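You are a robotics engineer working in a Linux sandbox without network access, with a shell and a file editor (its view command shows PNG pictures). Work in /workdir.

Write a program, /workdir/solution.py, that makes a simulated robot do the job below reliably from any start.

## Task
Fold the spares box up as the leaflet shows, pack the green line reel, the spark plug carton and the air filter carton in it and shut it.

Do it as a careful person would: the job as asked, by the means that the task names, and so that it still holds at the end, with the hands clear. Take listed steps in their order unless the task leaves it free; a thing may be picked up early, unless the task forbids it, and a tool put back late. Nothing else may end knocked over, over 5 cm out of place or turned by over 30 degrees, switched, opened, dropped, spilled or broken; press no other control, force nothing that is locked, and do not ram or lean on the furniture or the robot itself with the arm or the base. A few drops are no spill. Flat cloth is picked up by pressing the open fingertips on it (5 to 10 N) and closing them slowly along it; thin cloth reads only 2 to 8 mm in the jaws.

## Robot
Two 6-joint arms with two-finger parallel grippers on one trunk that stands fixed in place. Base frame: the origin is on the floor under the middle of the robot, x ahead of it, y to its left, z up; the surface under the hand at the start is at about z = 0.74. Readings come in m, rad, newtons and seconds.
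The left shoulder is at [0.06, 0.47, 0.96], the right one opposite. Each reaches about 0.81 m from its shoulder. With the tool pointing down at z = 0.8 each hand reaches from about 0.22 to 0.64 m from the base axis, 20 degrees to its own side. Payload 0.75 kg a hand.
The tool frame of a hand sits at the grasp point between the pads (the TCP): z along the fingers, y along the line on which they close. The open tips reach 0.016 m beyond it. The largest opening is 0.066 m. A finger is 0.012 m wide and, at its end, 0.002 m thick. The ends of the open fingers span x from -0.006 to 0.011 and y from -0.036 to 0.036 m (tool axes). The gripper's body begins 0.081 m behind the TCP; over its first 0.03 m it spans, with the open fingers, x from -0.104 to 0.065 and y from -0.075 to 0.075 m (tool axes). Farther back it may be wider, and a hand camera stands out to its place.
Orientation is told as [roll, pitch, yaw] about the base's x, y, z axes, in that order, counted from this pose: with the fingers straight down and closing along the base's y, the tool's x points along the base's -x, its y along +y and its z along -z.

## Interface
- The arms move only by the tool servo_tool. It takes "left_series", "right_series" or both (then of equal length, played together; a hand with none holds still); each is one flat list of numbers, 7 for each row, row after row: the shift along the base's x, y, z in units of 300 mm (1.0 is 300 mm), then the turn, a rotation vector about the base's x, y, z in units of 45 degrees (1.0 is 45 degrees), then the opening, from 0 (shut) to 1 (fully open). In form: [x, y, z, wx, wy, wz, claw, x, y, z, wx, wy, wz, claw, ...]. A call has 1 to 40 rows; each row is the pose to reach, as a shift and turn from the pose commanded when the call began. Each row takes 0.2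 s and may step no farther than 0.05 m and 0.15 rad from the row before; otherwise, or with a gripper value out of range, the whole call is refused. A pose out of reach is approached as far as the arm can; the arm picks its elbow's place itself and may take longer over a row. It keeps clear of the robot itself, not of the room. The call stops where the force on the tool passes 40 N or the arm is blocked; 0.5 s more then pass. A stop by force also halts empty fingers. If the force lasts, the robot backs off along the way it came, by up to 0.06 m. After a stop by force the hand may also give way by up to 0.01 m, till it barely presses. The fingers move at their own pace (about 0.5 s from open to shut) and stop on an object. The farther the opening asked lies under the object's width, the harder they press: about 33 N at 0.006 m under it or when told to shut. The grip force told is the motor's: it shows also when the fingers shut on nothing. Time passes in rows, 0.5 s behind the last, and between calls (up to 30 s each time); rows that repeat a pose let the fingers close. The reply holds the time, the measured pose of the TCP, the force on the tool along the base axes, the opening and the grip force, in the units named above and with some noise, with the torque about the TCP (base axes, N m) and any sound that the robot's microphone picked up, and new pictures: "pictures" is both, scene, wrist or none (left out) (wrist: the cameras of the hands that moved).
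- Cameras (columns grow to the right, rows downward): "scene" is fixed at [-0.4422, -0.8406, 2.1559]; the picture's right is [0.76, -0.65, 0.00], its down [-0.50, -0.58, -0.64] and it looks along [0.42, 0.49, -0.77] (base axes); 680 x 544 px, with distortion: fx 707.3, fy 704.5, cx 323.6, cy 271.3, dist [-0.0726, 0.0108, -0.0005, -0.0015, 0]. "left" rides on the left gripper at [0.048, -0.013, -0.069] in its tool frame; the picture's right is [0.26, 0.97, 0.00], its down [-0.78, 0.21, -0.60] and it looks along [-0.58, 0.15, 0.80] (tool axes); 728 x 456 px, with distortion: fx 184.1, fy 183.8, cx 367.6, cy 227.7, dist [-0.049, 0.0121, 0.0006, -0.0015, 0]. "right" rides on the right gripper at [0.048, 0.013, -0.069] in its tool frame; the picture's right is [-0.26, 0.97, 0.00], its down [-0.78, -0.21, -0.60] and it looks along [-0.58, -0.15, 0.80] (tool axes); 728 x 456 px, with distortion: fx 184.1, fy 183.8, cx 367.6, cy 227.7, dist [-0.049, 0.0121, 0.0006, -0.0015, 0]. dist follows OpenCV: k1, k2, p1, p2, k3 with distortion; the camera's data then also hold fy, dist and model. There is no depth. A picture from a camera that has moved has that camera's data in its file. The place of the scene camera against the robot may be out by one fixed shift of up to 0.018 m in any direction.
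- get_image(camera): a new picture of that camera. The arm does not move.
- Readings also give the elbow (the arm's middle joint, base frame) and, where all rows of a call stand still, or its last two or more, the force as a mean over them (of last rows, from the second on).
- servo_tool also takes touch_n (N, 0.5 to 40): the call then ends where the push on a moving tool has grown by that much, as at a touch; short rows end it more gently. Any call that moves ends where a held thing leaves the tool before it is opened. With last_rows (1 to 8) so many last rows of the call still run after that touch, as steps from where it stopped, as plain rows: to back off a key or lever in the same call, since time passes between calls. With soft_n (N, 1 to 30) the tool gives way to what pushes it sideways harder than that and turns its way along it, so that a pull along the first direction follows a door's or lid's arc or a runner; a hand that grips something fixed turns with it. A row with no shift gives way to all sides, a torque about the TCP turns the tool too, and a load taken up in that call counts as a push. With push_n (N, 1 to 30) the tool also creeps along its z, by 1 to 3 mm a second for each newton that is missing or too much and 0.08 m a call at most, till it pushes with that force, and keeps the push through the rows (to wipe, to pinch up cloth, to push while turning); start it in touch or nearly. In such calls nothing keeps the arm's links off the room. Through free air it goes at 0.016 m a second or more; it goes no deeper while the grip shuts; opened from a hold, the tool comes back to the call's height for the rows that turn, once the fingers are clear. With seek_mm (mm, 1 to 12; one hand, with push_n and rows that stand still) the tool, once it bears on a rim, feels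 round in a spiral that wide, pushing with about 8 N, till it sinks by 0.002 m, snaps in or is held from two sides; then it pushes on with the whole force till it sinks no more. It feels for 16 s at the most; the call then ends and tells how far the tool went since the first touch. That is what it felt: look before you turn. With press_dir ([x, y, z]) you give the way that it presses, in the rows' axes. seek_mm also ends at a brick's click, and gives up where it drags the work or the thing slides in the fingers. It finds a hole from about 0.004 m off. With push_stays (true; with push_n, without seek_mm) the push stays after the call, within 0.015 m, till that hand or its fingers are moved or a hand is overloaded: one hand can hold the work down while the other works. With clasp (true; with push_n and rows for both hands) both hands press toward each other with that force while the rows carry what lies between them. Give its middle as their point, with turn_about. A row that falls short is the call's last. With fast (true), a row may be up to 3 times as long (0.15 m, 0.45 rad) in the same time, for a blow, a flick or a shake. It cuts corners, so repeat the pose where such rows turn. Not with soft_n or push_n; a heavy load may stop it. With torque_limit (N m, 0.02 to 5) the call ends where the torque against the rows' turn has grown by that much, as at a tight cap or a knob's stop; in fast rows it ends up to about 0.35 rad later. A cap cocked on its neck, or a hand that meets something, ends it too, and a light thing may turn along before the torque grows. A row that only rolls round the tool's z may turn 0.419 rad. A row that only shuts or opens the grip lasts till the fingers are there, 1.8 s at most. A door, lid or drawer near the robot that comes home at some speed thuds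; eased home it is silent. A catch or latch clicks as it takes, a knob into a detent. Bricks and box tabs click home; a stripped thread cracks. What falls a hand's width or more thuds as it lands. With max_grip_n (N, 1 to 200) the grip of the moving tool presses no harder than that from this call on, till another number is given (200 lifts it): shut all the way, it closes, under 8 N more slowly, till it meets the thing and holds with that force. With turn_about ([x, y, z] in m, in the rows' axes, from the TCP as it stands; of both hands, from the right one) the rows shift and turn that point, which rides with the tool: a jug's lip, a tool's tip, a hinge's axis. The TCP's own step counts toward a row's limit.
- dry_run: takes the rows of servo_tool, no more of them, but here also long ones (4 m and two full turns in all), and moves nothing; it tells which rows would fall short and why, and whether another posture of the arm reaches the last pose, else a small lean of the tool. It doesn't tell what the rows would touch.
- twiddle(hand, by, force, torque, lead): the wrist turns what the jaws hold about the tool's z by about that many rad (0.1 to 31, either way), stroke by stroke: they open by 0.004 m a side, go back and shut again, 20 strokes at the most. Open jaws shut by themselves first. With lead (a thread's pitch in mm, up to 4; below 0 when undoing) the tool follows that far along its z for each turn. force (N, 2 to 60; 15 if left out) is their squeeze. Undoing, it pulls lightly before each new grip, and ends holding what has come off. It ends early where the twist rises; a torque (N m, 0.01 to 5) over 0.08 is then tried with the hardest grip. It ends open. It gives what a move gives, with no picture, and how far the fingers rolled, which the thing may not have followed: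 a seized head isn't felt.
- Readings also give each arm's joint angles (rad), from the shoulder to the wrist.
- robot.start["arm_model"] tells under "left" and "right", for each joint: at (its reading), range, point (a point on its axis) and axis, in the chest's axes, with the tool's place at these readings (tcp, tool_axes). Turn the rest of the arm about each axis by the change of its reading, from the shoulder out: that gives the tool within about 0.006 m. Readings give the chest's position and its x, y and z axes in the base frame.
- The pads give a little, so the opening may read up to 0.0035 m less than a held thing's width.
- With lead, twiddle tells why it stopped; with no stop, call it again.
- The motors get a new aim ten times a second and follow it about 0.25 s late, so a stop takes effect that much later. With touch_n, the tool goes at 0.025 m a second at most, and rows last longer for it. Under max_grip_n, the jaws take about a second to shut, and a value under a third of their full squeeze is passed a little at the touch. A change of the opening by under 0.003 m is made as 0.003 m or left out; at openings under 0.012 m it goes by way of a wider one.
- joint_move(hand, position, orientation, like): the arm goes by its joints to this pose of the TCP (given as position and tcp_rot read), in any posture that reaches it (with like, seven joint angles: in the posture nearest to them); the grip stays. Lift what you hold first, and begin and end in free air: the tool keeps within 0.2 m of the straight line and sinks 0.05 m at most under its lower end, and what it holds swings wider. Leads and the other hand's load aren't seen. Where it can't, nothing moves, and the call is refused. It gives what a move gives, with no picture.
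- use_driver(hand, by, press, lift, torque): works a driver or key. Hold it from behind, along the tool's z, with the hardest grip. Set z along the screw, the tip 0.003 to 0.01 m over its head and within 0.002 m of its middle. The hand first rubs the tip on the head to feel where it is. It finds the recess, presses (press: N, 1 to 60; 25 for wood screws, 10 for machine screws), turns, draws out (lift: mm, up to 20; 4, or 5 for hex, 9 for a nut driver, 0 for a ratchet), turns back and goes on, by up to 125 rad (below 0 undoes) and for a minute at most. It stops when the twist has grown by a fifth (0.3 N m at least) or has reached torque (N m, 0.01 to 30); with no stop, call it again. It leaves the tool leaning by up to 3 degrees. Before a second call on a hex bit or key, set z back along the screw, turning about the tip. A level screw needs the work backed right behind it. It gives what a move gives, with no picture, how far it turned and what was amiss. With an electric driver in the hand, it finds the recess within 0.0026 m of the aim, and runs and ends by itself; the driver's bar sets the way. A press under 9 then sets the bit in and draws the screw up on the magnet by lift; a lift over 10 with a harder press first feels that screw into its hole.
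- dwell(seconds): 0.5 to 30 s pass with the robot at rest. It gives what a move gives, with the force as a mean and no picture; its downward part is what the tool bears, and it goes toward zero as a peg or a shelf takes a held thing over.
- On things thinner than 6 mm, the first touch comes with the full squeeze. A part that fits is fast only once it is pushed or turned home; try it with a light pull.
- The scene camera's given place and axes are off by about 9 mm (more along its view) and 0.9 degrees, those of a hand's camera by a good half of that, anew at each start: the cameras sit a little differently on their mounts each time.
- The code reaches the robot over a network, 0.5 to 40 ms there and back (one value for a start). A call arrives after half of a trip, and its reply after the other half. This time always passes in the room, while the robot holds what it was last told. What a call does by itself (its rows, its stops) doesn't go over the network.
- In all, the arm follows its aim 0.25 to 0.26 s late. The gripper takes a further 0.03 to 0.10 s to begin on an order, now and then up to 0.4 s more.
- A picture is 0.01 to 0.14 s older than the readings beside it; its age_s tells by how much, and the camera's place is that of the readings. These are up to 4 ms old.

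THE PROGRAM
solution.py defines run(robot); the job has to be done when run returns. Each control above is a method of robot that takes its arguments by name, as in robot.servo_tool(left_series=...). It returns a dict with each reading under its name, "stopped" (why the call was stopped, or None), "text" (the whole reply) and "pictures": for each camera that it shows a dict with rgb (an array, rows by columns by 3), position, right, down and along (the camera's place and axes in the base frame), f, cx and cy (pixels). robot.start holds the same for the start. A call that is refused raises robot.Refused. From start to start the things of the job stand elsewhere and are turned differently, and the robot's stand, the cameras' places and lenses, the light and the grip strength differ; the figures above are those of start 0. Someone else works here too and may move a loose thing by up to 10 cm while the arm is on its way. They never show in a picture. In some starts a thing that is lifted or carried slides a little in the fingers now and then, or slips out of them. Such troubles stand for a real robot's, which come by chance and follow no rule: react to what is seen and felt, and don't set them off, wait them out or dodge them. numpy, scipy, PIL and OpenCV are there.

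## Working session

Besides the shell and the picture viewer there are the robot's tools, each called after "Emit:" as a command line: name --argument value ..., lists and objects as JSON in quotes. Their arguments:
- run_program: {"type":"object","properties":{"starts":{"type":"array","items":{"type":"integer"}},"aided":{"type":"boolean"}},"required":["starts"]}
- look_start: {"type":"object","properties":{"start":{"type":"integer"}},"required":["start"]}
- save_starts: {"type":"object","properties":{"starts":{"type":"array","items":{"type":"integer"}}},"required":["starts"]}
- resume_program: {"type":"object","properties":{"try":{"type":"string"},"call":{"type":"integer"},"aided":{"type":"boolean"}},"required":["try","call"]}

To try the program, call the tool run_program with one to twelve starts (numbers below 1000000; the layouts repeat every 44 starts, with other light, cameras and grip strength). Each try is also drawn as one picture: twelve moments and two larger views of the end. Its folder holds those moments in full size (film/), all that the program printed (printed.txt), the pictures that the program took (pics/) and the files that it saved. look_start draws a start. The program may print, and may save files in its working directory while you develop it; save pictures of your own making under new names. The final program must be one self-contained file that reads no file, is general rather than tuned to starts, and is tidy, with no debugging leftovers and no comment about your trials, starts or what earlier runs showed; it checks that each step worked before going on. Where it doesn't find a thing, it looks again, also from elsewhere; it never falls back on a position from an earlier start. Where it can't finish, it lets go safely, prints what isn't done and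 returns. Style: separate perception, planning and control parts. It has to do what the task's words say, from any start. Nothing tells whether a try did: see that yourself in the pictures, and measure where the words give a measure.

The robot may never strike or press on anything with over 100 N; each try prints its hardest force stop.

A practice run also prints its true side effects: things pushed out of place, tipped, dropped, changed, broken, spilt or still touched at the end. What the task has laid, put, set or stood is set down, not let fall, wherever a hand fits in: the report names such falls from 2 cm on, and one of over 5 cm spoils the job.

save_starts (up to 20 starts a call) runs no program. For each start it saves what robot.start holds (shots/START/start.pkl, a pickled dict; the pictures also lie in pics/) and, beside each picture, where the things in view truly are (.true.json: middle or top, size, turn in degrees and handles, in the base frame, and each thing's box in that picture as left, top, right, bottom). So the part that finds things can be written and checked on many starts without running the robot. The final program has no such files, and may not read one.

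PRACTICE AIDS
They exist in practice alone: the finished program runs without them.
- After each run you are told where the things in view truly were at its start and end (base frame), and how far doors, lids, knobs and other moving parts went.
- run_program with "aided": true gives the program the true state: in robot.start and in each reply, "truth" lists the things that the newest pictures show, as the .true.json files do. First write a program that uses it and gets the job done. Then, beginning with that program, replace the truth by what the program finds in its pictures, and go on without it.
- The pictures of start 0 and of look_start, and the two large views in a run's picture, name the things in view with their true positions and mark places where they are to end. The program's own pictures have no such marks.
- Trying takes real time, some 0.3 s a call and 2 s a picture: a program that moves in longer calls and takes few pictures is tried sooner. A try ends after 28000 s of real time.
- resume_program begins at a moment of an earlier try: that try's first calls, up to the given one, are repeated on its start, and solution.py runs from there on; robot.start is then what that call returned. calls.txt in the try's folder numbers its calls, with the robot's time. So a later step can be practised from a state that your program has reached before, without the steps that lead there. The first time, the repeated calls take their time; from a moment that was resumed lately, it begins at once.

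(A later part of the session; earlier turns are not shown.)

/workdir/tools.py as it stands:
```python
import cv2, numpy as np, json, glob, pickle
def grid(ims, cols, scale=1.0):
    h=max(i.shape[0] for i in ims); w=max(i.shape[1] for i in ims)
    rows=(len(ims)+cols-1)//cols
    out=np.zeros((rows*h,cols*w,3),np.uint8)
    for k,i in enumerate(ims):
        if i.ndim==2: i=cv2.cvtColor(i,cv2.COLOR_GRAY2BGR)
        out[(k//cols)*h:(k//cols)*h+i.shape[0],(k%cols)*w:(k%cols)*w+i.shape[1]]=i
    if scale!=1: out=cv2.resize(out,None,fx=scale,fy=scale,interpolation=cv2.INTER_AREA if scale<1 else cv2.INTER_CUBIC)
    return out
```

View /workdir/v/c.png

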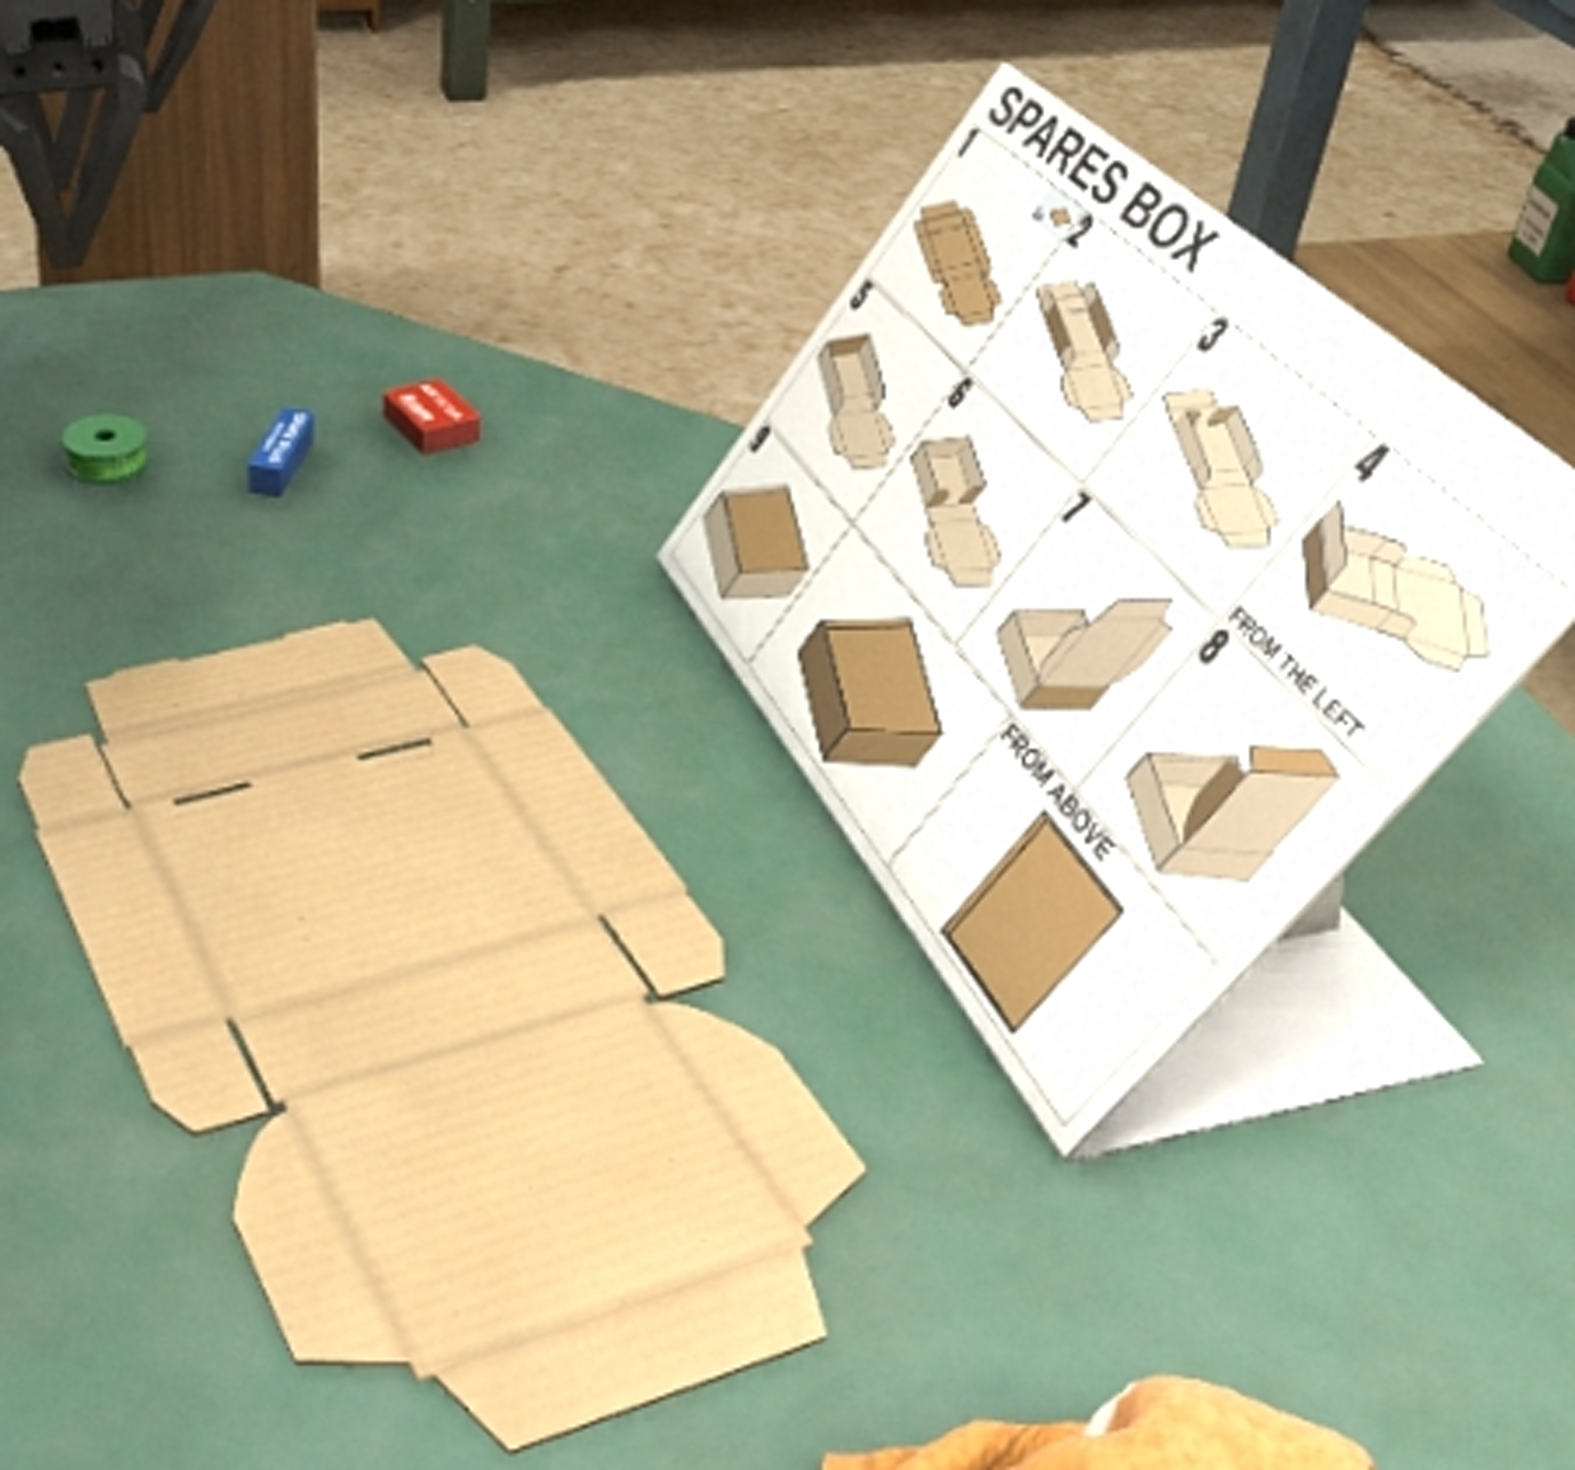

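View /workdir/v/b.png

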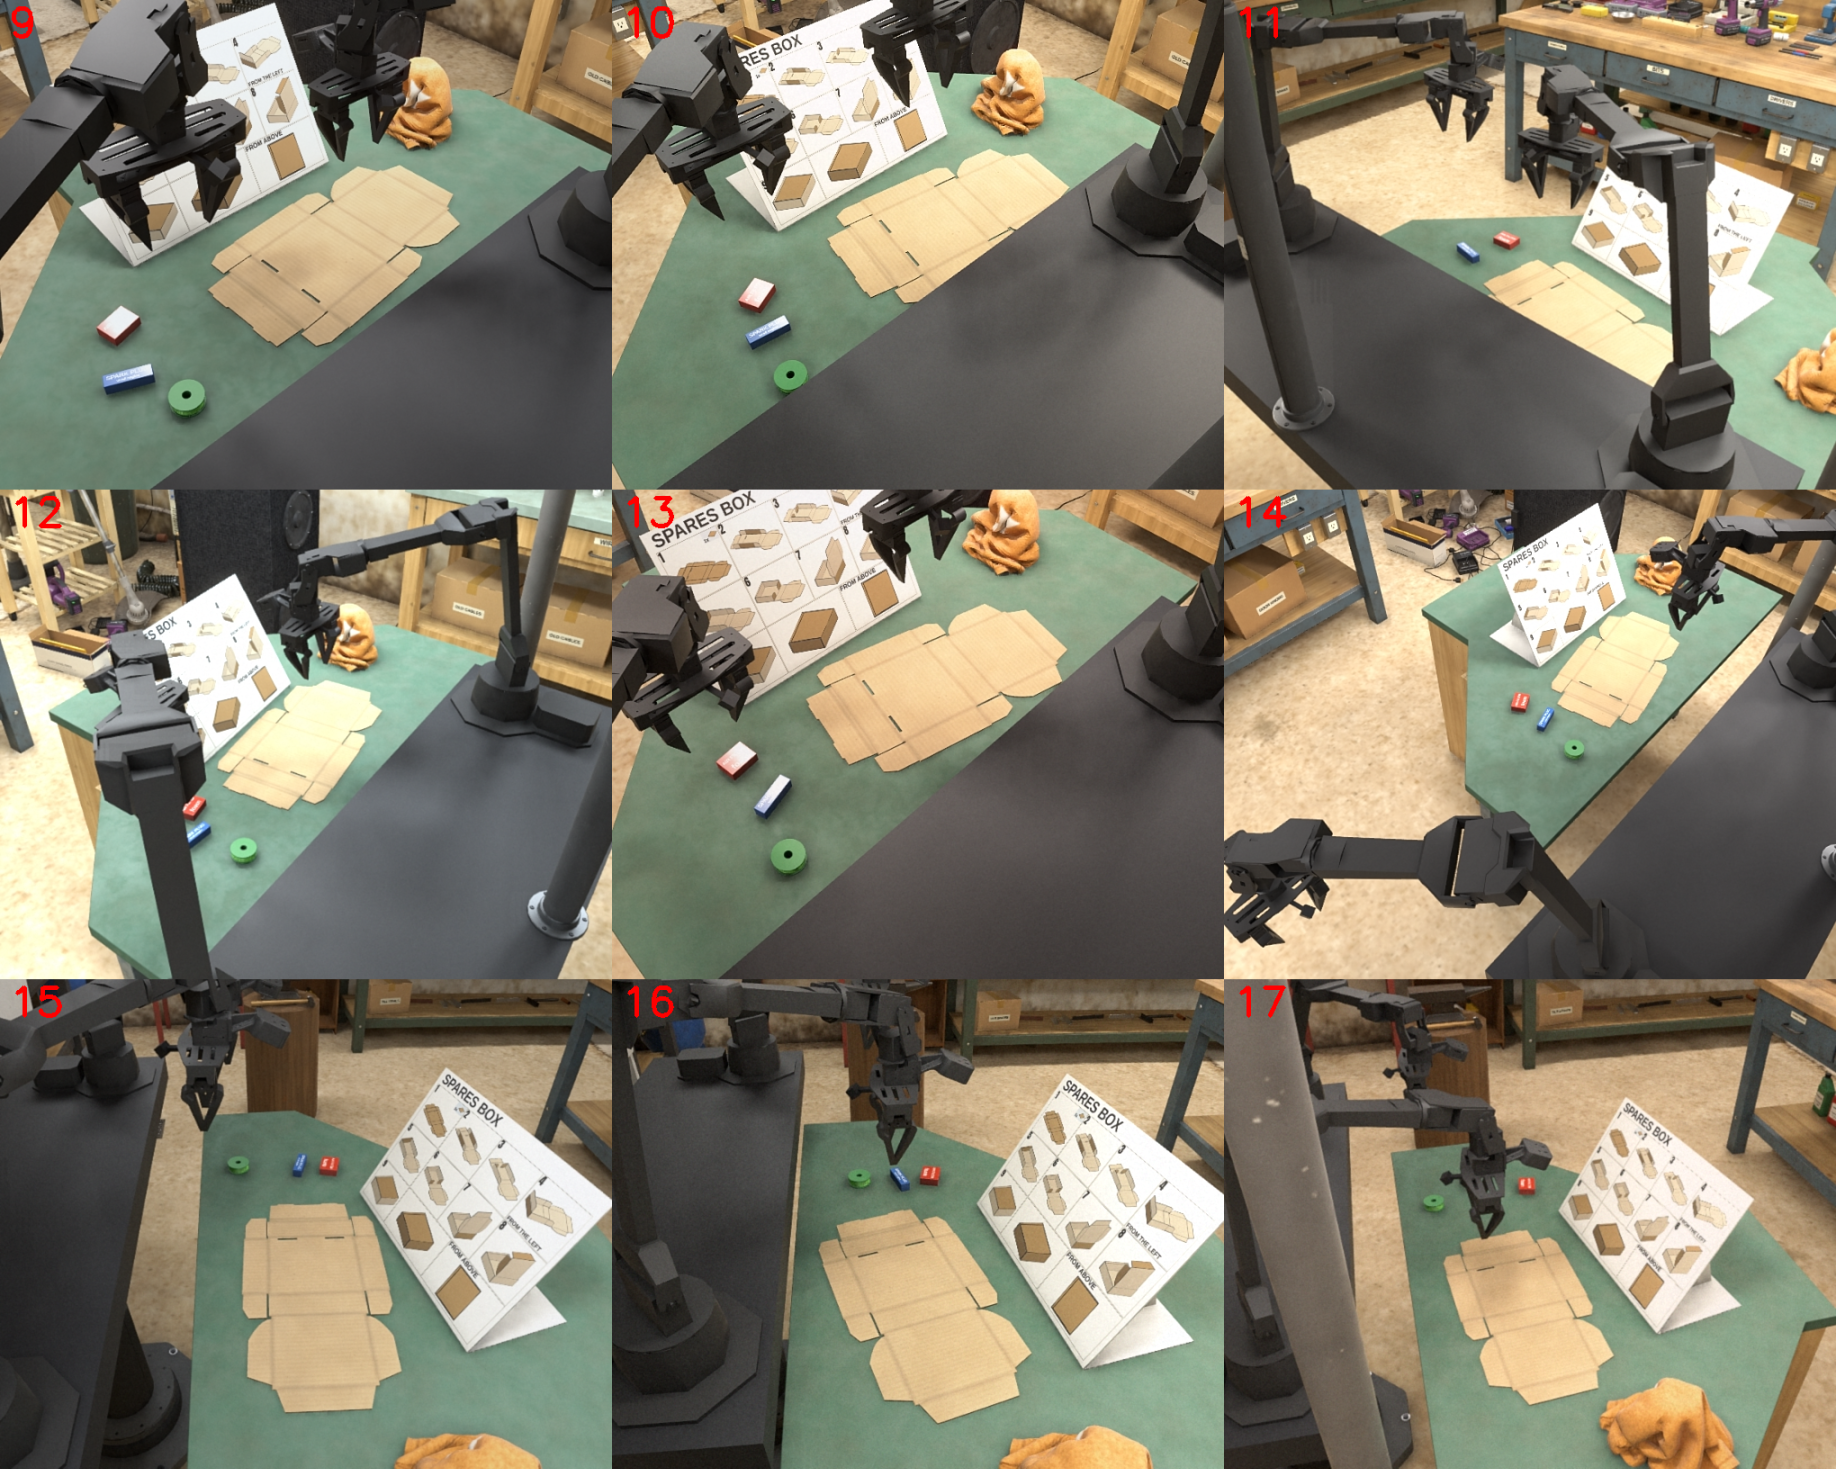

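View /workdir/v/d.png

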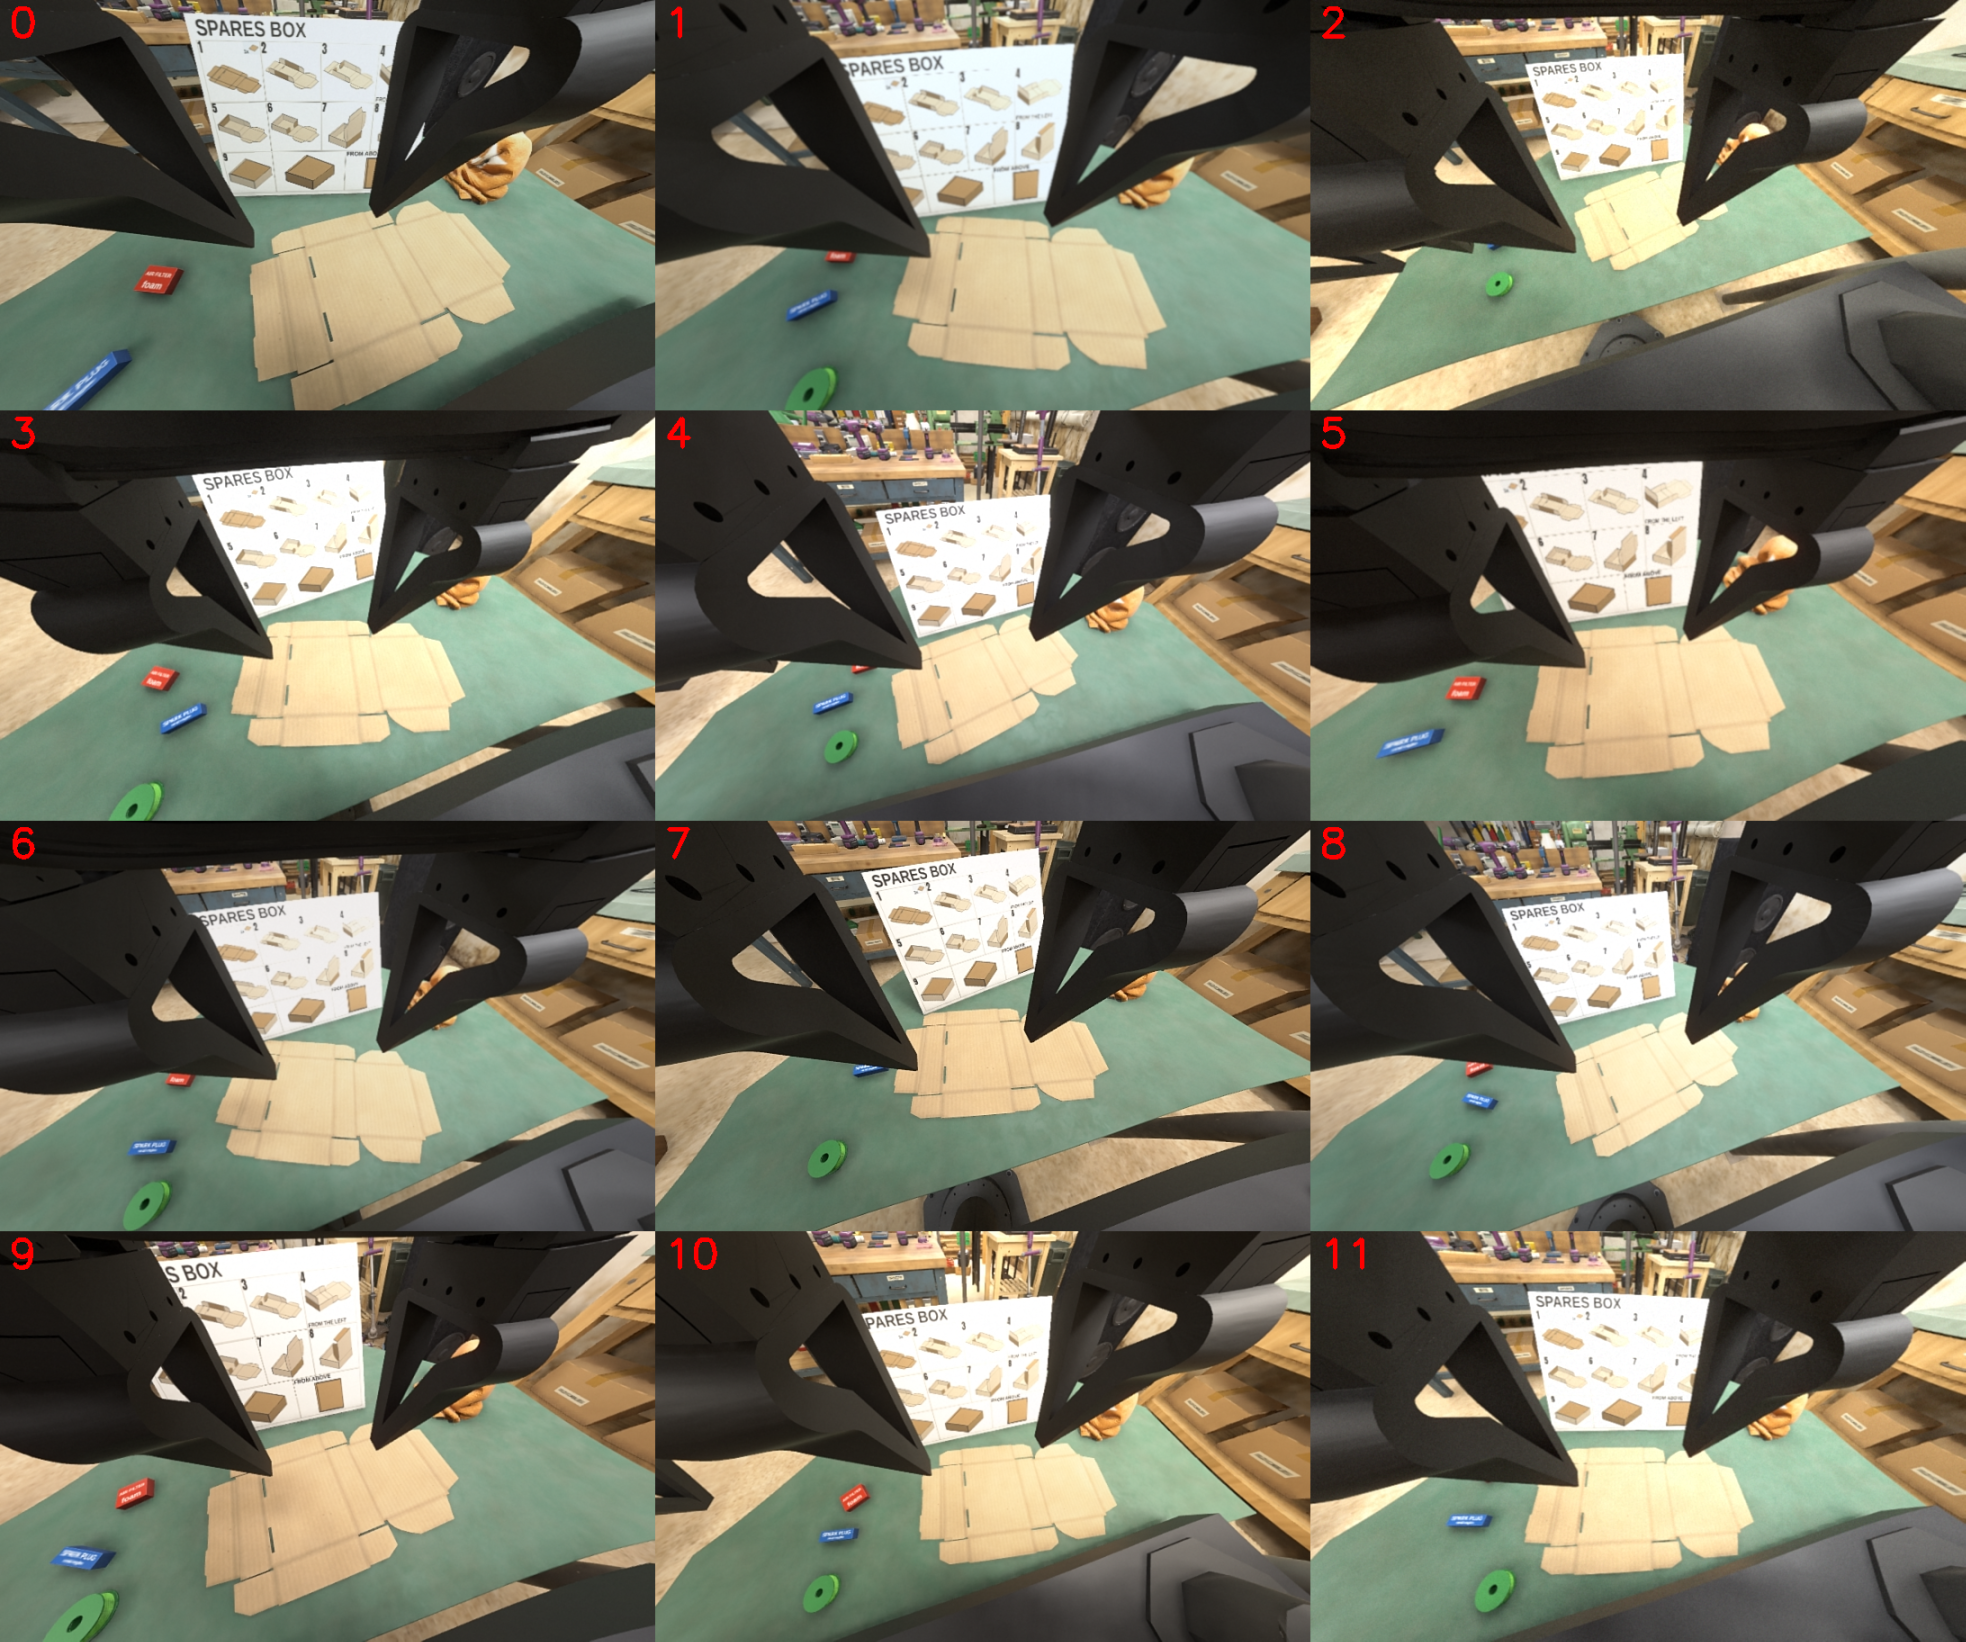

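Emit:
save_starts --starts '[20,21,22,23,24,25,26,27,28,29,30,31,32,33,34,35,36,37,38,39]'

```text
shots/20: start.pkl, pics/000_scene.true.json, pics/000_right.true.json, pics/000_left.true.json
shots/21: start.pkl, pics/000_scene.true.json, pics/000_right.true.json, pics/000_left.true.json
shots/22: start.pkl, pics/000_scene.true.json, pics/000_right.true.json, pics/000_left.true.json
shots/23: start.pkl, pics/000_scene.true.json, pics/000_right.true.json, pics/000_left.true.json
shots/24: start.pkl, pics/000_scene.true.json, pics/000_right.true.json, pics/000_left.true.json
shots/25: start.pkl, pics/000_scene.true.json, pics/000_right.true.json, pics/000_left.true.json
shots/26: start.pkl, pics/000_scene.true.json, pics/000_right.true.json, pics/000_left.true.json
shots/27: start.pkl, pics/000_scene.true.json, pics/000_right.true.json, pics/000_left.true.json
shots/28: start.pkl, pics/000_scene.true.json, pics/000_right.true.json, pics/000_left.true.json
shots/29: start.pkl, pics/000_scene.true.json, pics/000_right.true.json, pics/000_left.true.json
shots/30: start.pkl, pics/000_scene.true.json, pics/000_right.true.json, pics/000_left.true.json
shots/31: start.pkl, pics/000_scene.true.json, pics/000_right.true.json, pics/000_left.true.json
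shots/32: start.pkl, pics/000_scene.true.json, pics/000_right.true.json, pics/000_left.true.json
shots/33: start.pkl, pics/000_scene.true.json, pics/000_right.true.json, pics/000_left.true.json
shots/34: start.pkl, pics/000_scene.true.json, pics/000_right.true.json, pics/000_left.true.json
shots/35: start.pkl, pics/000_scene.true.json, pics/000_right.true.json, pics/000_left.true.json
shots/36: start.pkl, pics/000_scene.true.json, pics/000_right.true.json, pics/000_left.true.json
shots/37: start.pkl, pics/000_scene.true.json, pics/000_right.true.json, pics/000_left.true.json
shots/38: start.pkl, pics/000_scene.true.json, pics/000_right.true.json, pics/000_left.true.json
shots/39: start.pkl, pics/000_scene.true.json, pics/000_right.true.json, pics/000_left.true.json
```

Emit:
save_starts --starts '[40,41,42,43,44,45,48,88,92]'

```text
shots/40: start.pkl, pics/000_scene.true.json, pics/000_right.true.json, pics/000_left.true.json
shots/41: start.pkl, pics/000_scene.true.json, pics/000_right.true.json, pics/000_left.true.json
shots/42: start.pkl, pics/000_scene.true.json, pics/000_right.true.json, pics/000_left.true.json
shots/43: start.pkl, pics/000_scene.true.json, pics/000_right.true.json, pics/000_left.true.json
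shots/44: start.pkl, pics/000_scene.true.json, pics/000_right.true.json, pics/000_left.true.json
shots/45: start.pkl, pics/000_scene.true.json, pics/000_right.true.json, pics/000_left.true.json
shots/48: start.pkl, pics/000_scene.true.json, pics/000_right.true.json, pics/000_left.true.json
shots/88: start.pkl, pics/000_scene.true.json, pics/000_right.true.json, pics/000_left.true.json
shots/92: start.pkl, pics/000_scene.true.json, pics/000_right.true.json, pics/000_left.true.json
```

```bash
cd /workdir; cat > summ.py <<'E'
import pickle,json,numpy as np,sys
from scipy.spatial.transform import Rotation as Ro
np.set_printoptions(precision=3,suppress=True,linewidth=200)
for i in list(range(46))+[48,88,92]:
    d=pickle.load(open(f'shots/{i}/start.pkl','rb'))
    th={}
    for c in ['scene','left','right']:
        for t in json.load(open(f'shots/{i}/pics/000_{c}.true.json'))['things']: th[t['name']]=t
    R=Ro.from_euler('xyz',d['right_tcp_rot']).as_matrix()@np.diag([-1,1,-1])
    p=d['pictures']['right']; s=d['pictures']['scene']
    b=th['spares box']
    g=lambda n: ('%.2f,%.2f'%tuple(th[n]['centre'][:2])) if n in th else '-'
    print(i,'box %.2f,%.2f,%.3f %d'%(*b['centre'],(b['yaw']%360)-180),g('green line reel'),g('spark plug carton'),g('air filter carton'),'L',g('spares box leaflet'),'|',np.round(R.T@(p['position']-d['right_position'])*1000),'f%d'%p['f'],p['rgb'].shape[:2],'sc',np.round(s['position'],1),int(s['f']), 'Ly%.2f Ry%.2f'%(d['left_position'][1],d['right_position'][1]), d['arm_model']['right']['point'][1][1], d['chest position'][2])
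E
python3 summ.py
```

```text
0 box 0.33,-0.17,0.741 0 0.23,0.17 0.31,0.19 0.42,0.14 L 0.62,-0.18 | [ 48.  12. -69.] f184 (456, 728) sc [-0.4 -0.8  2.2] 707 Ly0.18 Ry-0.10 -0.47 0.9599
1 box 0.39,-0.22,0.741 -18 0.29,0.06 0.41,0.10 0.50,0.07 L 0.64,-0.23 | [ 48.  14. -70.] f184 (456, 728) sc [-0.  -0.1  1.7] 681 Ly0.13 Ry-0.20 -0.47 0.9601
2 box 0.46,-0.16,0.741 13 0.35,0.19 0.46,0.20 0.53,0.20 L - | [ 47.  13. -70.] f184 (456, 728) sc [0.1 0.9 1.6] 707 Ly0.12 Ry-0.09 -0.47 0.9601
3 box 0.39,-0.12,0.741 -14 0.26,0.18 0.36,0.14 0.45,0.20 L - | [ 47.  12. -68.] f184 (456, 728) sc [ 0.2 -0.7  1.5] 570 Ly0.15 Ry-0.11 -0.47 0.96
4 box 0.34,-0.10,0.741 13 0.26,0.16 0.34,0.19 0.42,0.15 L - | [ 49.  13. -70.] f184 (456, 728) sc [ 0.1 -1.   1.6] 707 Ly0.14 Ry-0.10 -0.47 0.9599
5 box 0.39,-0.16,0.741 -13 0.27,0.21 0.40,0.19 0.47,0.13 L - | [ 48.  13. -69.] f184 (456, 728) sc [-0.4 -0.8  1.6] 707 Ly0.12 Ry-0.18 -0.47 0.9602
6 box 0.39,-0.12,0.741 -20 0.28,0.15 0.36,0.17 0.49,0.15 L - | [ 48.  14. -69.] f184 (456, 728) sc [-0.4  0.5  1.6] 707 Ly0.14 Ry-0.15 -0.47 0.96
7 box 0.44,-0.12,0.741 -10 0.31,0.16 0.46,0.10 0.52,0.15 L - | [ 48.  12. -70.] f184 (456, 728) sc [0.  0.4 1.5] 618 Ly0.20 Ry-0.11 -0.47 0.96
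8 box 0.42,-0.16,0.741 11 0.35,0.20 0.45,0.17 0.54,0.20 L - | [ 48.  12. -69.] f184 (456, 728) sc [ 0.3 -0.8  1.4] 584 Ly0.17 Ry-0.14 -0.47 0.9598
9 box 0.37,-0.20,0.741 4 0.29,0.11 0.37,0.15 0.46,0.12 L - | [ 48.  12. -70.] f184 (456, 728) sc [-0.1  0.3  1.5] 707 Ly0.08 Ry-0.24 -0.47 0.96
10 box 0.33,-0.23,0.741 -8 0.24,0.12 0.33,0.11 0.40,0.08 L 0.60,-0.23 | [ 48.  13. -69.] f184 (456, 728) sc [-0.2  0.3  1.5] 625 Ly0.08 Ry-0.18 -0.47 0.96
11 box 0.33,-0.07,0.741 -10 0.23,0.14 0.34,0.21 0.44,0.18 L - | [ 48.  12. -69.] f184 (456, 728) sc [-0.5 -0.7  1.6] 707 Ly0.18 Ry-0.08 -0.47 0.96
12 box 0.41,-0.18,0.741 7 0.31,0.11 0.40,0.14 0.46,0.08 L - | [ 47.  12. -69.] f184 (456, 728) sc [-0.2  0.7  1.6] 707 Ly0.19 Ry-0.20 -0.47 0.9599
13 box 0.38,-0.20,0.741 -13 0.28,0.15 0.37,0.10 0.46,0.10 L 0.64,-0.17 | [ 47.  12. -70.] f184 (456, 728) sc [-0.1  0.3  1.5] 658 Ly0.15 Ry-0.19 -0.47 0.9598
14 box 0.48,-0.18,0.741 11 0.39,0.09 0.50,0.06 0.59,0.06 L - | [ 48.  13. -69.] f184 (456, 728) sc [0.  0.7 1.8] 575 Ly0.77 Ry-0.16 -0.47 0.9598
15 box 0.49,-0.14,0.741 -4 0.36,0.17 0.50,0.16 0.57,0.15 L - | [ 49.  13. -69.] f184 (456, 728) sc [ 0.4 -0.8  1.4] 557 Ly0.21 Ry-0.12 -0.47 0.96
16 box 0.37,-0.25,0.741 14 0.31,0.04 0.39,0.03 0.46,0.04 L - | [ 47.  14. -70.] f184 (456, 728) sc [ 0.3 -0.9  1.4] 596 Ly0.09 Ry-0.22 -0.47 0.96
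17 box 0.49,-0.26,0.741 4 0.36,0.05 0.46,0.11 0.59,0.07 L - | [ 48.  13. -69.] f184 (456, 728) sc [ 0.3 -1.2  1.6] 707 Ly0.06 Ry-0.34 -0.47 0.96
18 box 0.38,-0.14,0.741 10 0.29,0.16 0.36,0.17 0.48,0.14 L - | [ 49.  13. -70.] f184 (456, 728) sc [ 0.1 -1.   1.6] 707 Ly0.13 Ry-0.11 -0.47 0.9601
19 box 0.38,-0.13,0.741 12 0.26,0.17 0.41,0.17 0.47,0.20 L - | [ 47.  12. -69.] f184 (456, 728) sc [ 0.1 -0.8  1.4] 707 Ly0.22 Ry-0.11 -0.47 0.9599
20 box 0.39,-0.23,0.741 -22 0.30,0.05 0.36,0.06 0.44,0.07 L - | [ 47.  13. -69.] f184 (456, 728) sc [ 0.3 -0.8  1.5] 560 Ly0.04 Ry-0.23 -0.47 0.96
21 box 0.40,-0.12,0.741 6 0.28,0.14 0.39,0.14 0.48,0.14 L - | [ 49.  12. -70.] f184 (456, 728) sc [ 0.2 -0.7  1.4] 601 Ly0.15 Ry-0.08 -0.47 0.9601
22 box 0.35,-0.21,0.741 1 0.26,0.12 0.36,0.16 0.43,0.14 L 0.62,-0.20 | [ 49.  13. -69.] f184 (456, 728) sc [-0.3  0.8  2.1] 707 Ly0.14 Ry-0.20 -0.47 0.9601
23 box 0.50,-0.16,0.741 -13 0.39,0.13 0.47,0.15 0.58,0.12 L - | [ 47.  13. -69.] f184 (456, 728) sc [ 0.4 -0.6  1.6] 532 Ly0.11 Ry-0.15 -0.47 0.9601
24 box 0.43,-0.12,0.741 -28 0.37,0.13 0.46,0.14 0.53,0.10 L - | [ 48.  12. -69.] f184 (456, 728) sc [ 0.4 -0.8  1.4] 599 Ly0.12 Ry-0.14 -0.47 0.9599
25 box 0.46,-0.14,0.741 3 0.32,0.10 0.41,0.12 0.53,0.11 L - | [ 48.  13. -70.] f184 (456, 728) sc [-0.4 -0.8  1.6] 707 Ly0.15 Ry-0.13 -0.47 0.96
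26 box 0.39,-0.19,0.741 178 0.31,0.16 0.38,0.15 0.45,0.16 L - | [ 47.  14. -70.] f184 (456, 728) sc [ 0.1 -1.1  1.5] 707 Ly0.10 Ry-0.13 -0.47 0.9599
27 box 0.40,-0.08,0.741 -14 0.31,0.16 0.36,0.16 0.48,0.16 L - | [ 48.  12. -69.] f184 (456, 728) sc [-0.6 -1.1  1.7] 707 Ly0.21 Ry-0.10 -0.47 0.9599
28 box 0.41,-0.16,0.741 -12 0.27,0.16 0.37,0.20 0.46,0.16 L - | [ 48.  13. -69.] f184 (456, 728) sc [-0.2  0.3  1.5] 707 Ly0.23 Ry-0.11 -0.47 0.9599
29 box 0.32,-0.15,0.741 11 0.26,0.12 0.33,0.11 0.44,0.08 L 0.61,-0.23 | [ 48.  12. -69.] f184 (456, 728) sc [-1.  -1.2  2.1] 707 Ly0.09 Ry-0.22 -0.47 0.96
30 box 0.35,-0.16,0.741 9 0.22,0.15 0.34,0.19 0.44,0.19 L 0.60,-0.16 | [ 47.  12. -69.] f184 (456, 728) sc [-0.2  0.3  1.5] 707 Ly0.25 Ry-0.13 -0.47 0.96
31 box 0.45,-0.17,0.741 -4 0.34,0.14 0.46,0.12 0.54,0.11 L - | [ 47.  13. -70.] f184 (456, 728) sc [-0.   0.4  1.4] 680 Ly0.20 Ry-0.11 -0.47 0.9601
32 box 0.39,-0.20,0.741 -17 0.27,0.10 0.39,0.10 0.46,0.04 L - | [ 48.  12. -69.] f184 (456, 728) sc [-0.1  0.2  1.5] 700 Ly0.09 Ry-0.25 -0.47 0.9599
33 box 0.39,-0.28,0.741 -166 0.27,0.04 0.35,0.08 0.49,0.05 L - | [ 47.  13. -70.] f184 (456, 728) sc [ 0.1 -0.8  1.5] 691 Ly0.01 Ry-0.32 -0.47 0.96
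34 box 0.35,-0.17,0.741 -7 0.24,0.09 0.33,0.12 0.43,0.13 L 0.60,-0.24 | [ 47.  13. -69.] f184 (456, 728) sc [-0.3  0.5  1.7] 707 Ly0.15 Ry-0.12 -0.47 0.9599
35 box 0.50,-0.17,0.741 7 0.36,0.16 0.51,0.17 0.57,0.14 L - | [ 47.  12. -69.] f184 (456, 728) sc [ 0.3 -0.7  1.6] 559 Ly0.14 Ry-0.13 -0.47 0.9601
36 box 0.45,-0.13,0.741 -21 0.32,0.11 0.45,0.12 0.51,0.09 L - | [ 47.  12. -69.] f184 (456, 728) sc [ 0.  -0.7  1.3] 574 Ly0.14 Ry-0.13 -0.47 0.96
37 box 0.46,-0.14,0.741 1 0.34,0.12 0.46,0.10 0.53,0.15 L - | [ 47.  13. -70.] f184 (456, 728) sc [-0.1  0.4  1.3] 707 Ly0.14 Ry-0.14 -0.47 0.9598
38 box 0.44,-0.17,0.741 -10 0.34,0.12 0.42,0.12 0.50,0.14 L - | [ 48.  12. -69.] f184 (456, 728) sc [-0.  -0.8  1.8] 707 Ly0.12 Ry-0.18 -0.47 0.9602
39 box 0.38,-0.15,0.741 -17 0.26,0.14 0.40,0.09 0.48,0.14 L - | [ 48.  13. -69.] f184 (456, 728) sc [-0.3  0.7  2.1] 707 Ly0.22 Ry-0.11 -0.47 0.96
40 box 0.41,-0.24,0.741 10 0.33,0.08 0.45,0.08 0.52,0.04 L - | [ 47.  13. -69.] f184 (456, 728) sc [-0.3 -1.   1.6] 707 Ly0.09 Ry-0.29 -0.47 0.96
41 box 0.33,-0.12,0.741 -6 0.23,0.11 0.30,0.10 0.44,0.15 L 0.59,-0.16 | [ 48.  12. -69.] f184 (456, 728) sc [-0.1  0.5  1.3] 707 Ly0.21 Ry-0.14 -0.47 0.96
42 box 0.39,-0.08,0.741 -18 0.31,0.14 0.39,0.15 0.46,0.19 L - | [ 48.  12. -69.] f184 (456, 728) sc [0.  0.4 1.5] 673 Ly0.22 Ry-0.12 -0.47 0.96
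43 box 0.38,-0.15,0.741 5 0.31,0.20 0.39,0.14 0.48,0.14 L 0.65,-0.16 | [ 48.  12. -69.] f184 (456, 728) sc [-0.2  0.3  1.4] 683 Ly0.28 Ry-0.14 -0.47 0.9601
44 box 0.33,-0.17,0.741 0 0.23,0.17 0.31,0.19 0.42,0.14 L 0.62,-0.18 | [ 48.  12. -70.] f184 (456, 728) sc [-0.   0.4  1.6] 588 Ly0.24 Ry-0.13 -0.47 0.96
45 box 0.39,-0.22,0.741 -18 0.29,0.06 0.41,0.10 0.50,0.07 L - | [ 48.  12. -70.] f184 (456, 728) sc [-0.2 -0.9  1.6] 707 Ly0.12 Ry-0.16 -0.47 0.96
48 box 0.34,-0.10,0.741 13 0.26,0.16 0.34,0.19 0.42,0.15 L - | [ 49.  13. -69.] f184 (456, 728) sc [-0.3  0.4  1.3] 707 Ly0.18 Ry-0.13 -0.47 0.9599
88 box 0.33,-0.17,0.741 0 0.23,0.17 0.31,0.19 0.42,0.14 L 0.62,-0.18 | [ 49.  13. -70.] f184 (456, 728) sc [-0.3 -0.7  1.8] 707 Ly0.15 Ry-0.10 -0.47 0.9599
92 box 0.34,-0.10,0.741 13 0.26,0.16 0.34,0.19 0.42,0.15 L - | [ 47.  13. -69.] f184 (456, 728) sc [-0.3  0.3  1.5] 707 Ly0.29 Ry-0.10 -0.47 0.96
```

```bash
cd /workdir; python3 -c "
from tools import *
L=[26,33,24,20,29,35]
ims=[cv2.imread(f'shots/{i}/pics/000_scene.png') for i in L]
for i,m in zip(L,ims): cv2.putText(m,str(i),(10,40),0,1.5,(0,0,255),3)
cv2.imwrite('v/a.png',grid(ims,3,0.8))
"
```

```text
(no output)
```

View /workdir/v/a.png

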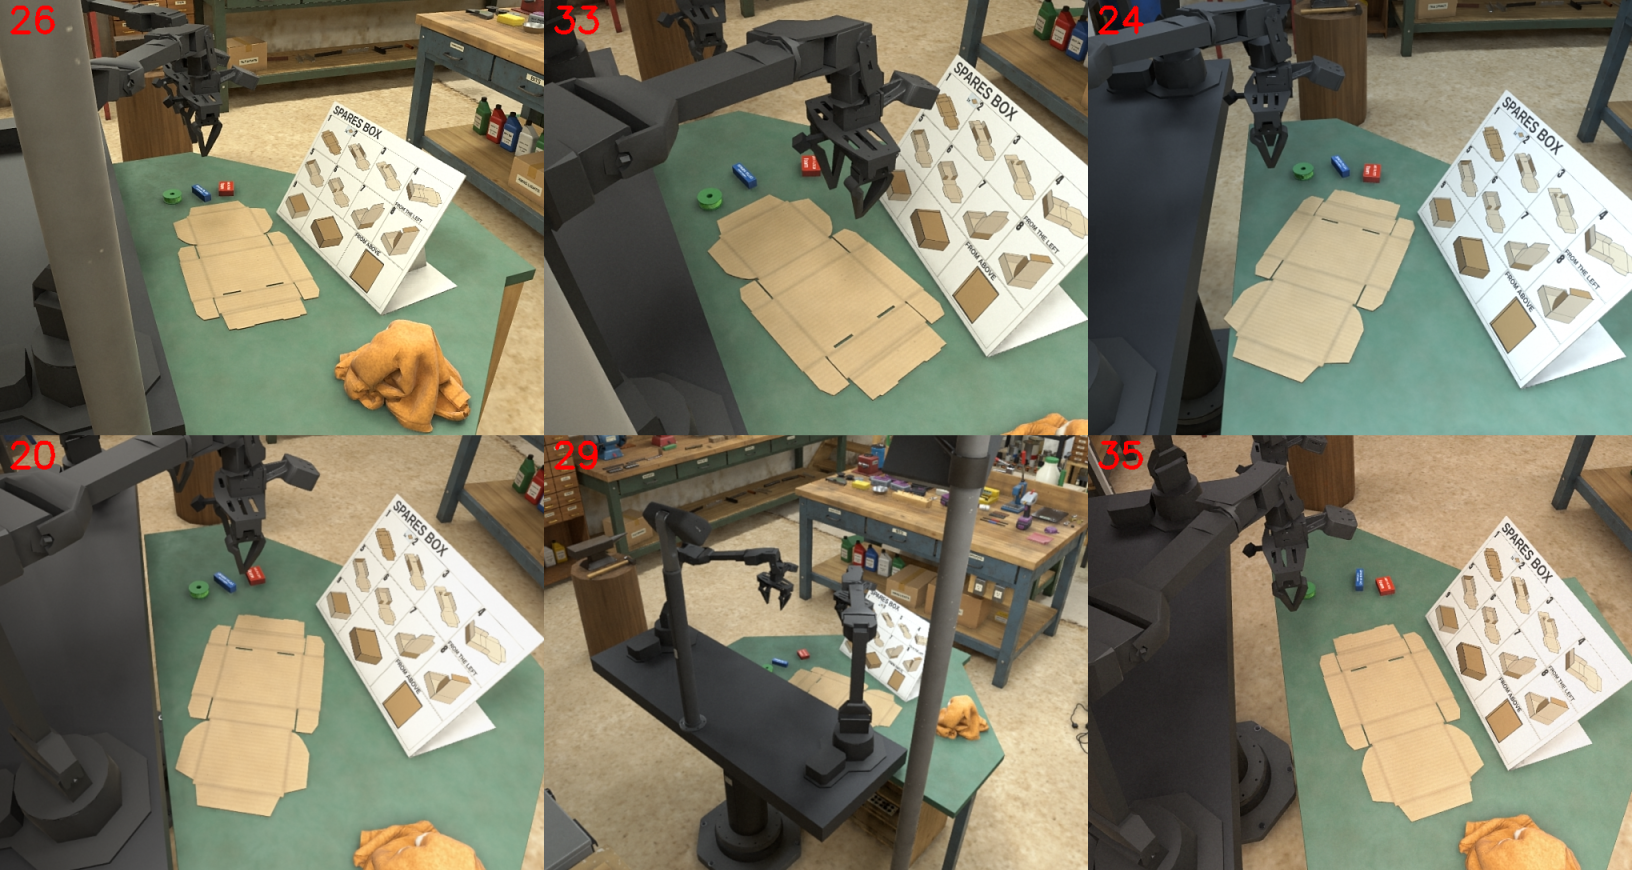

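```bash
cd /workdir; mkdir -p x; cat > x/base.py <<'E'
import numpy as np, cv2, pickle, json
from scipy.spatial.transform import Rotation as Ro
np.set_printoptions(precision=4,suppress=True,linewidth=200)
R0=np.diag([-1.,1.,-1.])
def rot(v): return Ro.from_rotvec(np.asarray(v,float)).as_matrix()
def rv(R): return Ro.from_matrix(R).as_rotvec()
def rpy(r=0,p=0,y=0): return Ro.from_euler('xyz',[r,p,y],degrees=True).as_matrix()@R0
def A(*a): return np.array(a,float)
class Rig:
    def __init__(s,robot):
        s.r=robot; s.last=robot.start; s.n=0; s.log=[]
        s.cmd={h:[*s.pose(h),min(1,s.last[h+'_width']/0.066)] for h in('left','right')}
    def pose(s,h):
        return np.array(s.last[h+'_position']), Ro.from_euler('xyz',s.last[h+'_tcp_rot']).as_matrix()@R0
    def rows(s,h,way,step,turn):
        p,R,g=s.cmd[h]; out=[]
        for w in way:
            q=p if w[0] is None else np.array(w[0],float); Q=R if len(w)<2 or w[1] is None else w[1]; k=g if len(w)<3 or w[2] is None else w[2]
            d=rv(Q@R.T); n=max(1,int(np.ceil(np.linalg.norm(q-p)/step-1e-6)),int(np.ceil(np.linalg.norm(d)/turn-1e-6)))
            for i in range(1,n+1): out.append((p+(q-p)*i/n,rot(d*i/n)@R,k))
            p,R,g=q,Q,k
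        return out
    def go(s,left=None,right=None,step=0.04,turn=0.13,pics='none',**kw):
        rows={h:s.rows(h,w,step,turn) for h,w in(('left',left),('right',right)) if w is not None}
        n=max(len(r) for r in rows.values())
        for r in rows.values(): r+= [r[-1]]*(n-len(r))
        for a in range(0,n,40):
            args={}
            for h,r in rows.items():
                p0,Q0,_=s.cmd[h]
                args[h+'_series']=[float(x) for p,R,g in r[a:a+40] for x in(*((p-p0)/0.3),*(rv(R@Q0.T)/(np.pi/4)),g)]
            s.last=s.r.servo_tool(pictures=pics if a+40>=n else 'none',**args,**kw); s.n+=1
            for h,r in rows.items(): s.cmd[h]=list(r[a:a+40][-1])
            s.log.append(s.last)
            if s.last['stopped']:
                print('   STOP',s.n,s.last['stopped'])
                for h in rows: s.cmd[h][:2]=s.pose(h)
                break
        return s.last
    def show(s,h,tag=''):
        p,R=s.pose(h); c=s.cmd[h]
        print(s.n,tag,h[0],'p',np.round(p*1000,1),'err',np.round((p-c[0])*1000,1),np.round(np.degrees(rv(R@c[1].T)),1),'F',s.last[h+'_contact_force'],'w',s.last[h+'_width'])
    def pic(s,c):
        s.n+=1; r=s.r.get_image(camera=c); s.log.append(r); return r
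    def angles(s,r=None):
        r=r or s.last
        t=r.get('truth'); 
        if t is None: return
        if isinstance(t,dict): t=t.get('things',t)
        o=[]
        for x in t:
            if x['name']=='spares box': o.insert(0,'box %s yaw %s tilt %s'%(x['centre'],x['yaw'],x['tilt']))
            if 'now' in x and abs(x['now'])>0.6: o.append('%s %.0f'%(x['name'][11:],x['now']))
        print('   ',s.n,'; '.join(o))
    def save(s): pickle.dump(s.log,open('log.pkl','wb'))
E
cat > x/e1.py <<'E'
def run(robot):
    g=Rig(robot)
    print(type(robot.start.get('truth')), str(robot.start.get('truth'))[:300])
    print([a for a in dir(robot) if not a.startswith('_')])
    g.go(left=[(A(.3,.3,1.0),rpy())],right=[(A(.36,-.16,.98),rpy(0,-25,0),1)],pics='both'); g.show('right'); g.show('left')
    print(g.last['text']); print(g.last.keys())
    g.go(right=[(A(.42,-.16,.92),rpy(0,-30,0),1)],pics='wrist'); g.show('right')
    g.go(right=[(A(.30,-.16,.92),rpy(0,35,0),1)],pics='wrist'); g.show('right')
    g.go(right=[(A(.30,-.16,.92),rpy(0,35,0),0)]*4,pics='wrist'); g.show('right')
    g.go(right=[(A(.33,-.06,.86),rpy(0,25,0),0)],pics='wrist'); g.show('right')
    g.go(right=[(A(.33,-.27,.86),rpy(0,25,0),0)],pics='wrist'); g.show('right')
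    g.go(right=[(A(.344,-.10,.80),rpy(0,0,0),0)],pics='both'); g.show('right')
    for z in [.78,.77,.765,.76,.755,.75,.745,.74,.735,.73,.74,.75,.76,.77,.78]:
        g.go(right=[(A(.344,-.10,z),)]*3); g.show('right')
    g.go(right=[(A(.344,-.10,.72),)],touch_n=4,pics='both'); g.show('right'); print(g.last['text'])
    g.go(right=[(None,)]*3); g.show('right')
    g.go(right=[(g.cmd['right'][0]+A(0,0,.03),)]); g.show('right')
    for d in [A(.002,0,0)]*4+[A(-.002,0,0)]*6+[A(0,.002,0)]*4+[A(0,-.002,0)]*6:
        g.go(right=[(g.cmd['right'][0]+d,)]); g.show('right')
    print(robot.dry_run(left_series=[.15,-1.3,-.6,0,0,0,1])['text'])
    g.save()
E
cat > mk.sh <<'E'
#!/bin/bash
cd /workdir; cat "$@" > solution.py; python3 -m py_compile solution.py
E
chmod +x mk.sh; ./mk.sh x/base.py x/e1.py
```

```text
(no output)
```

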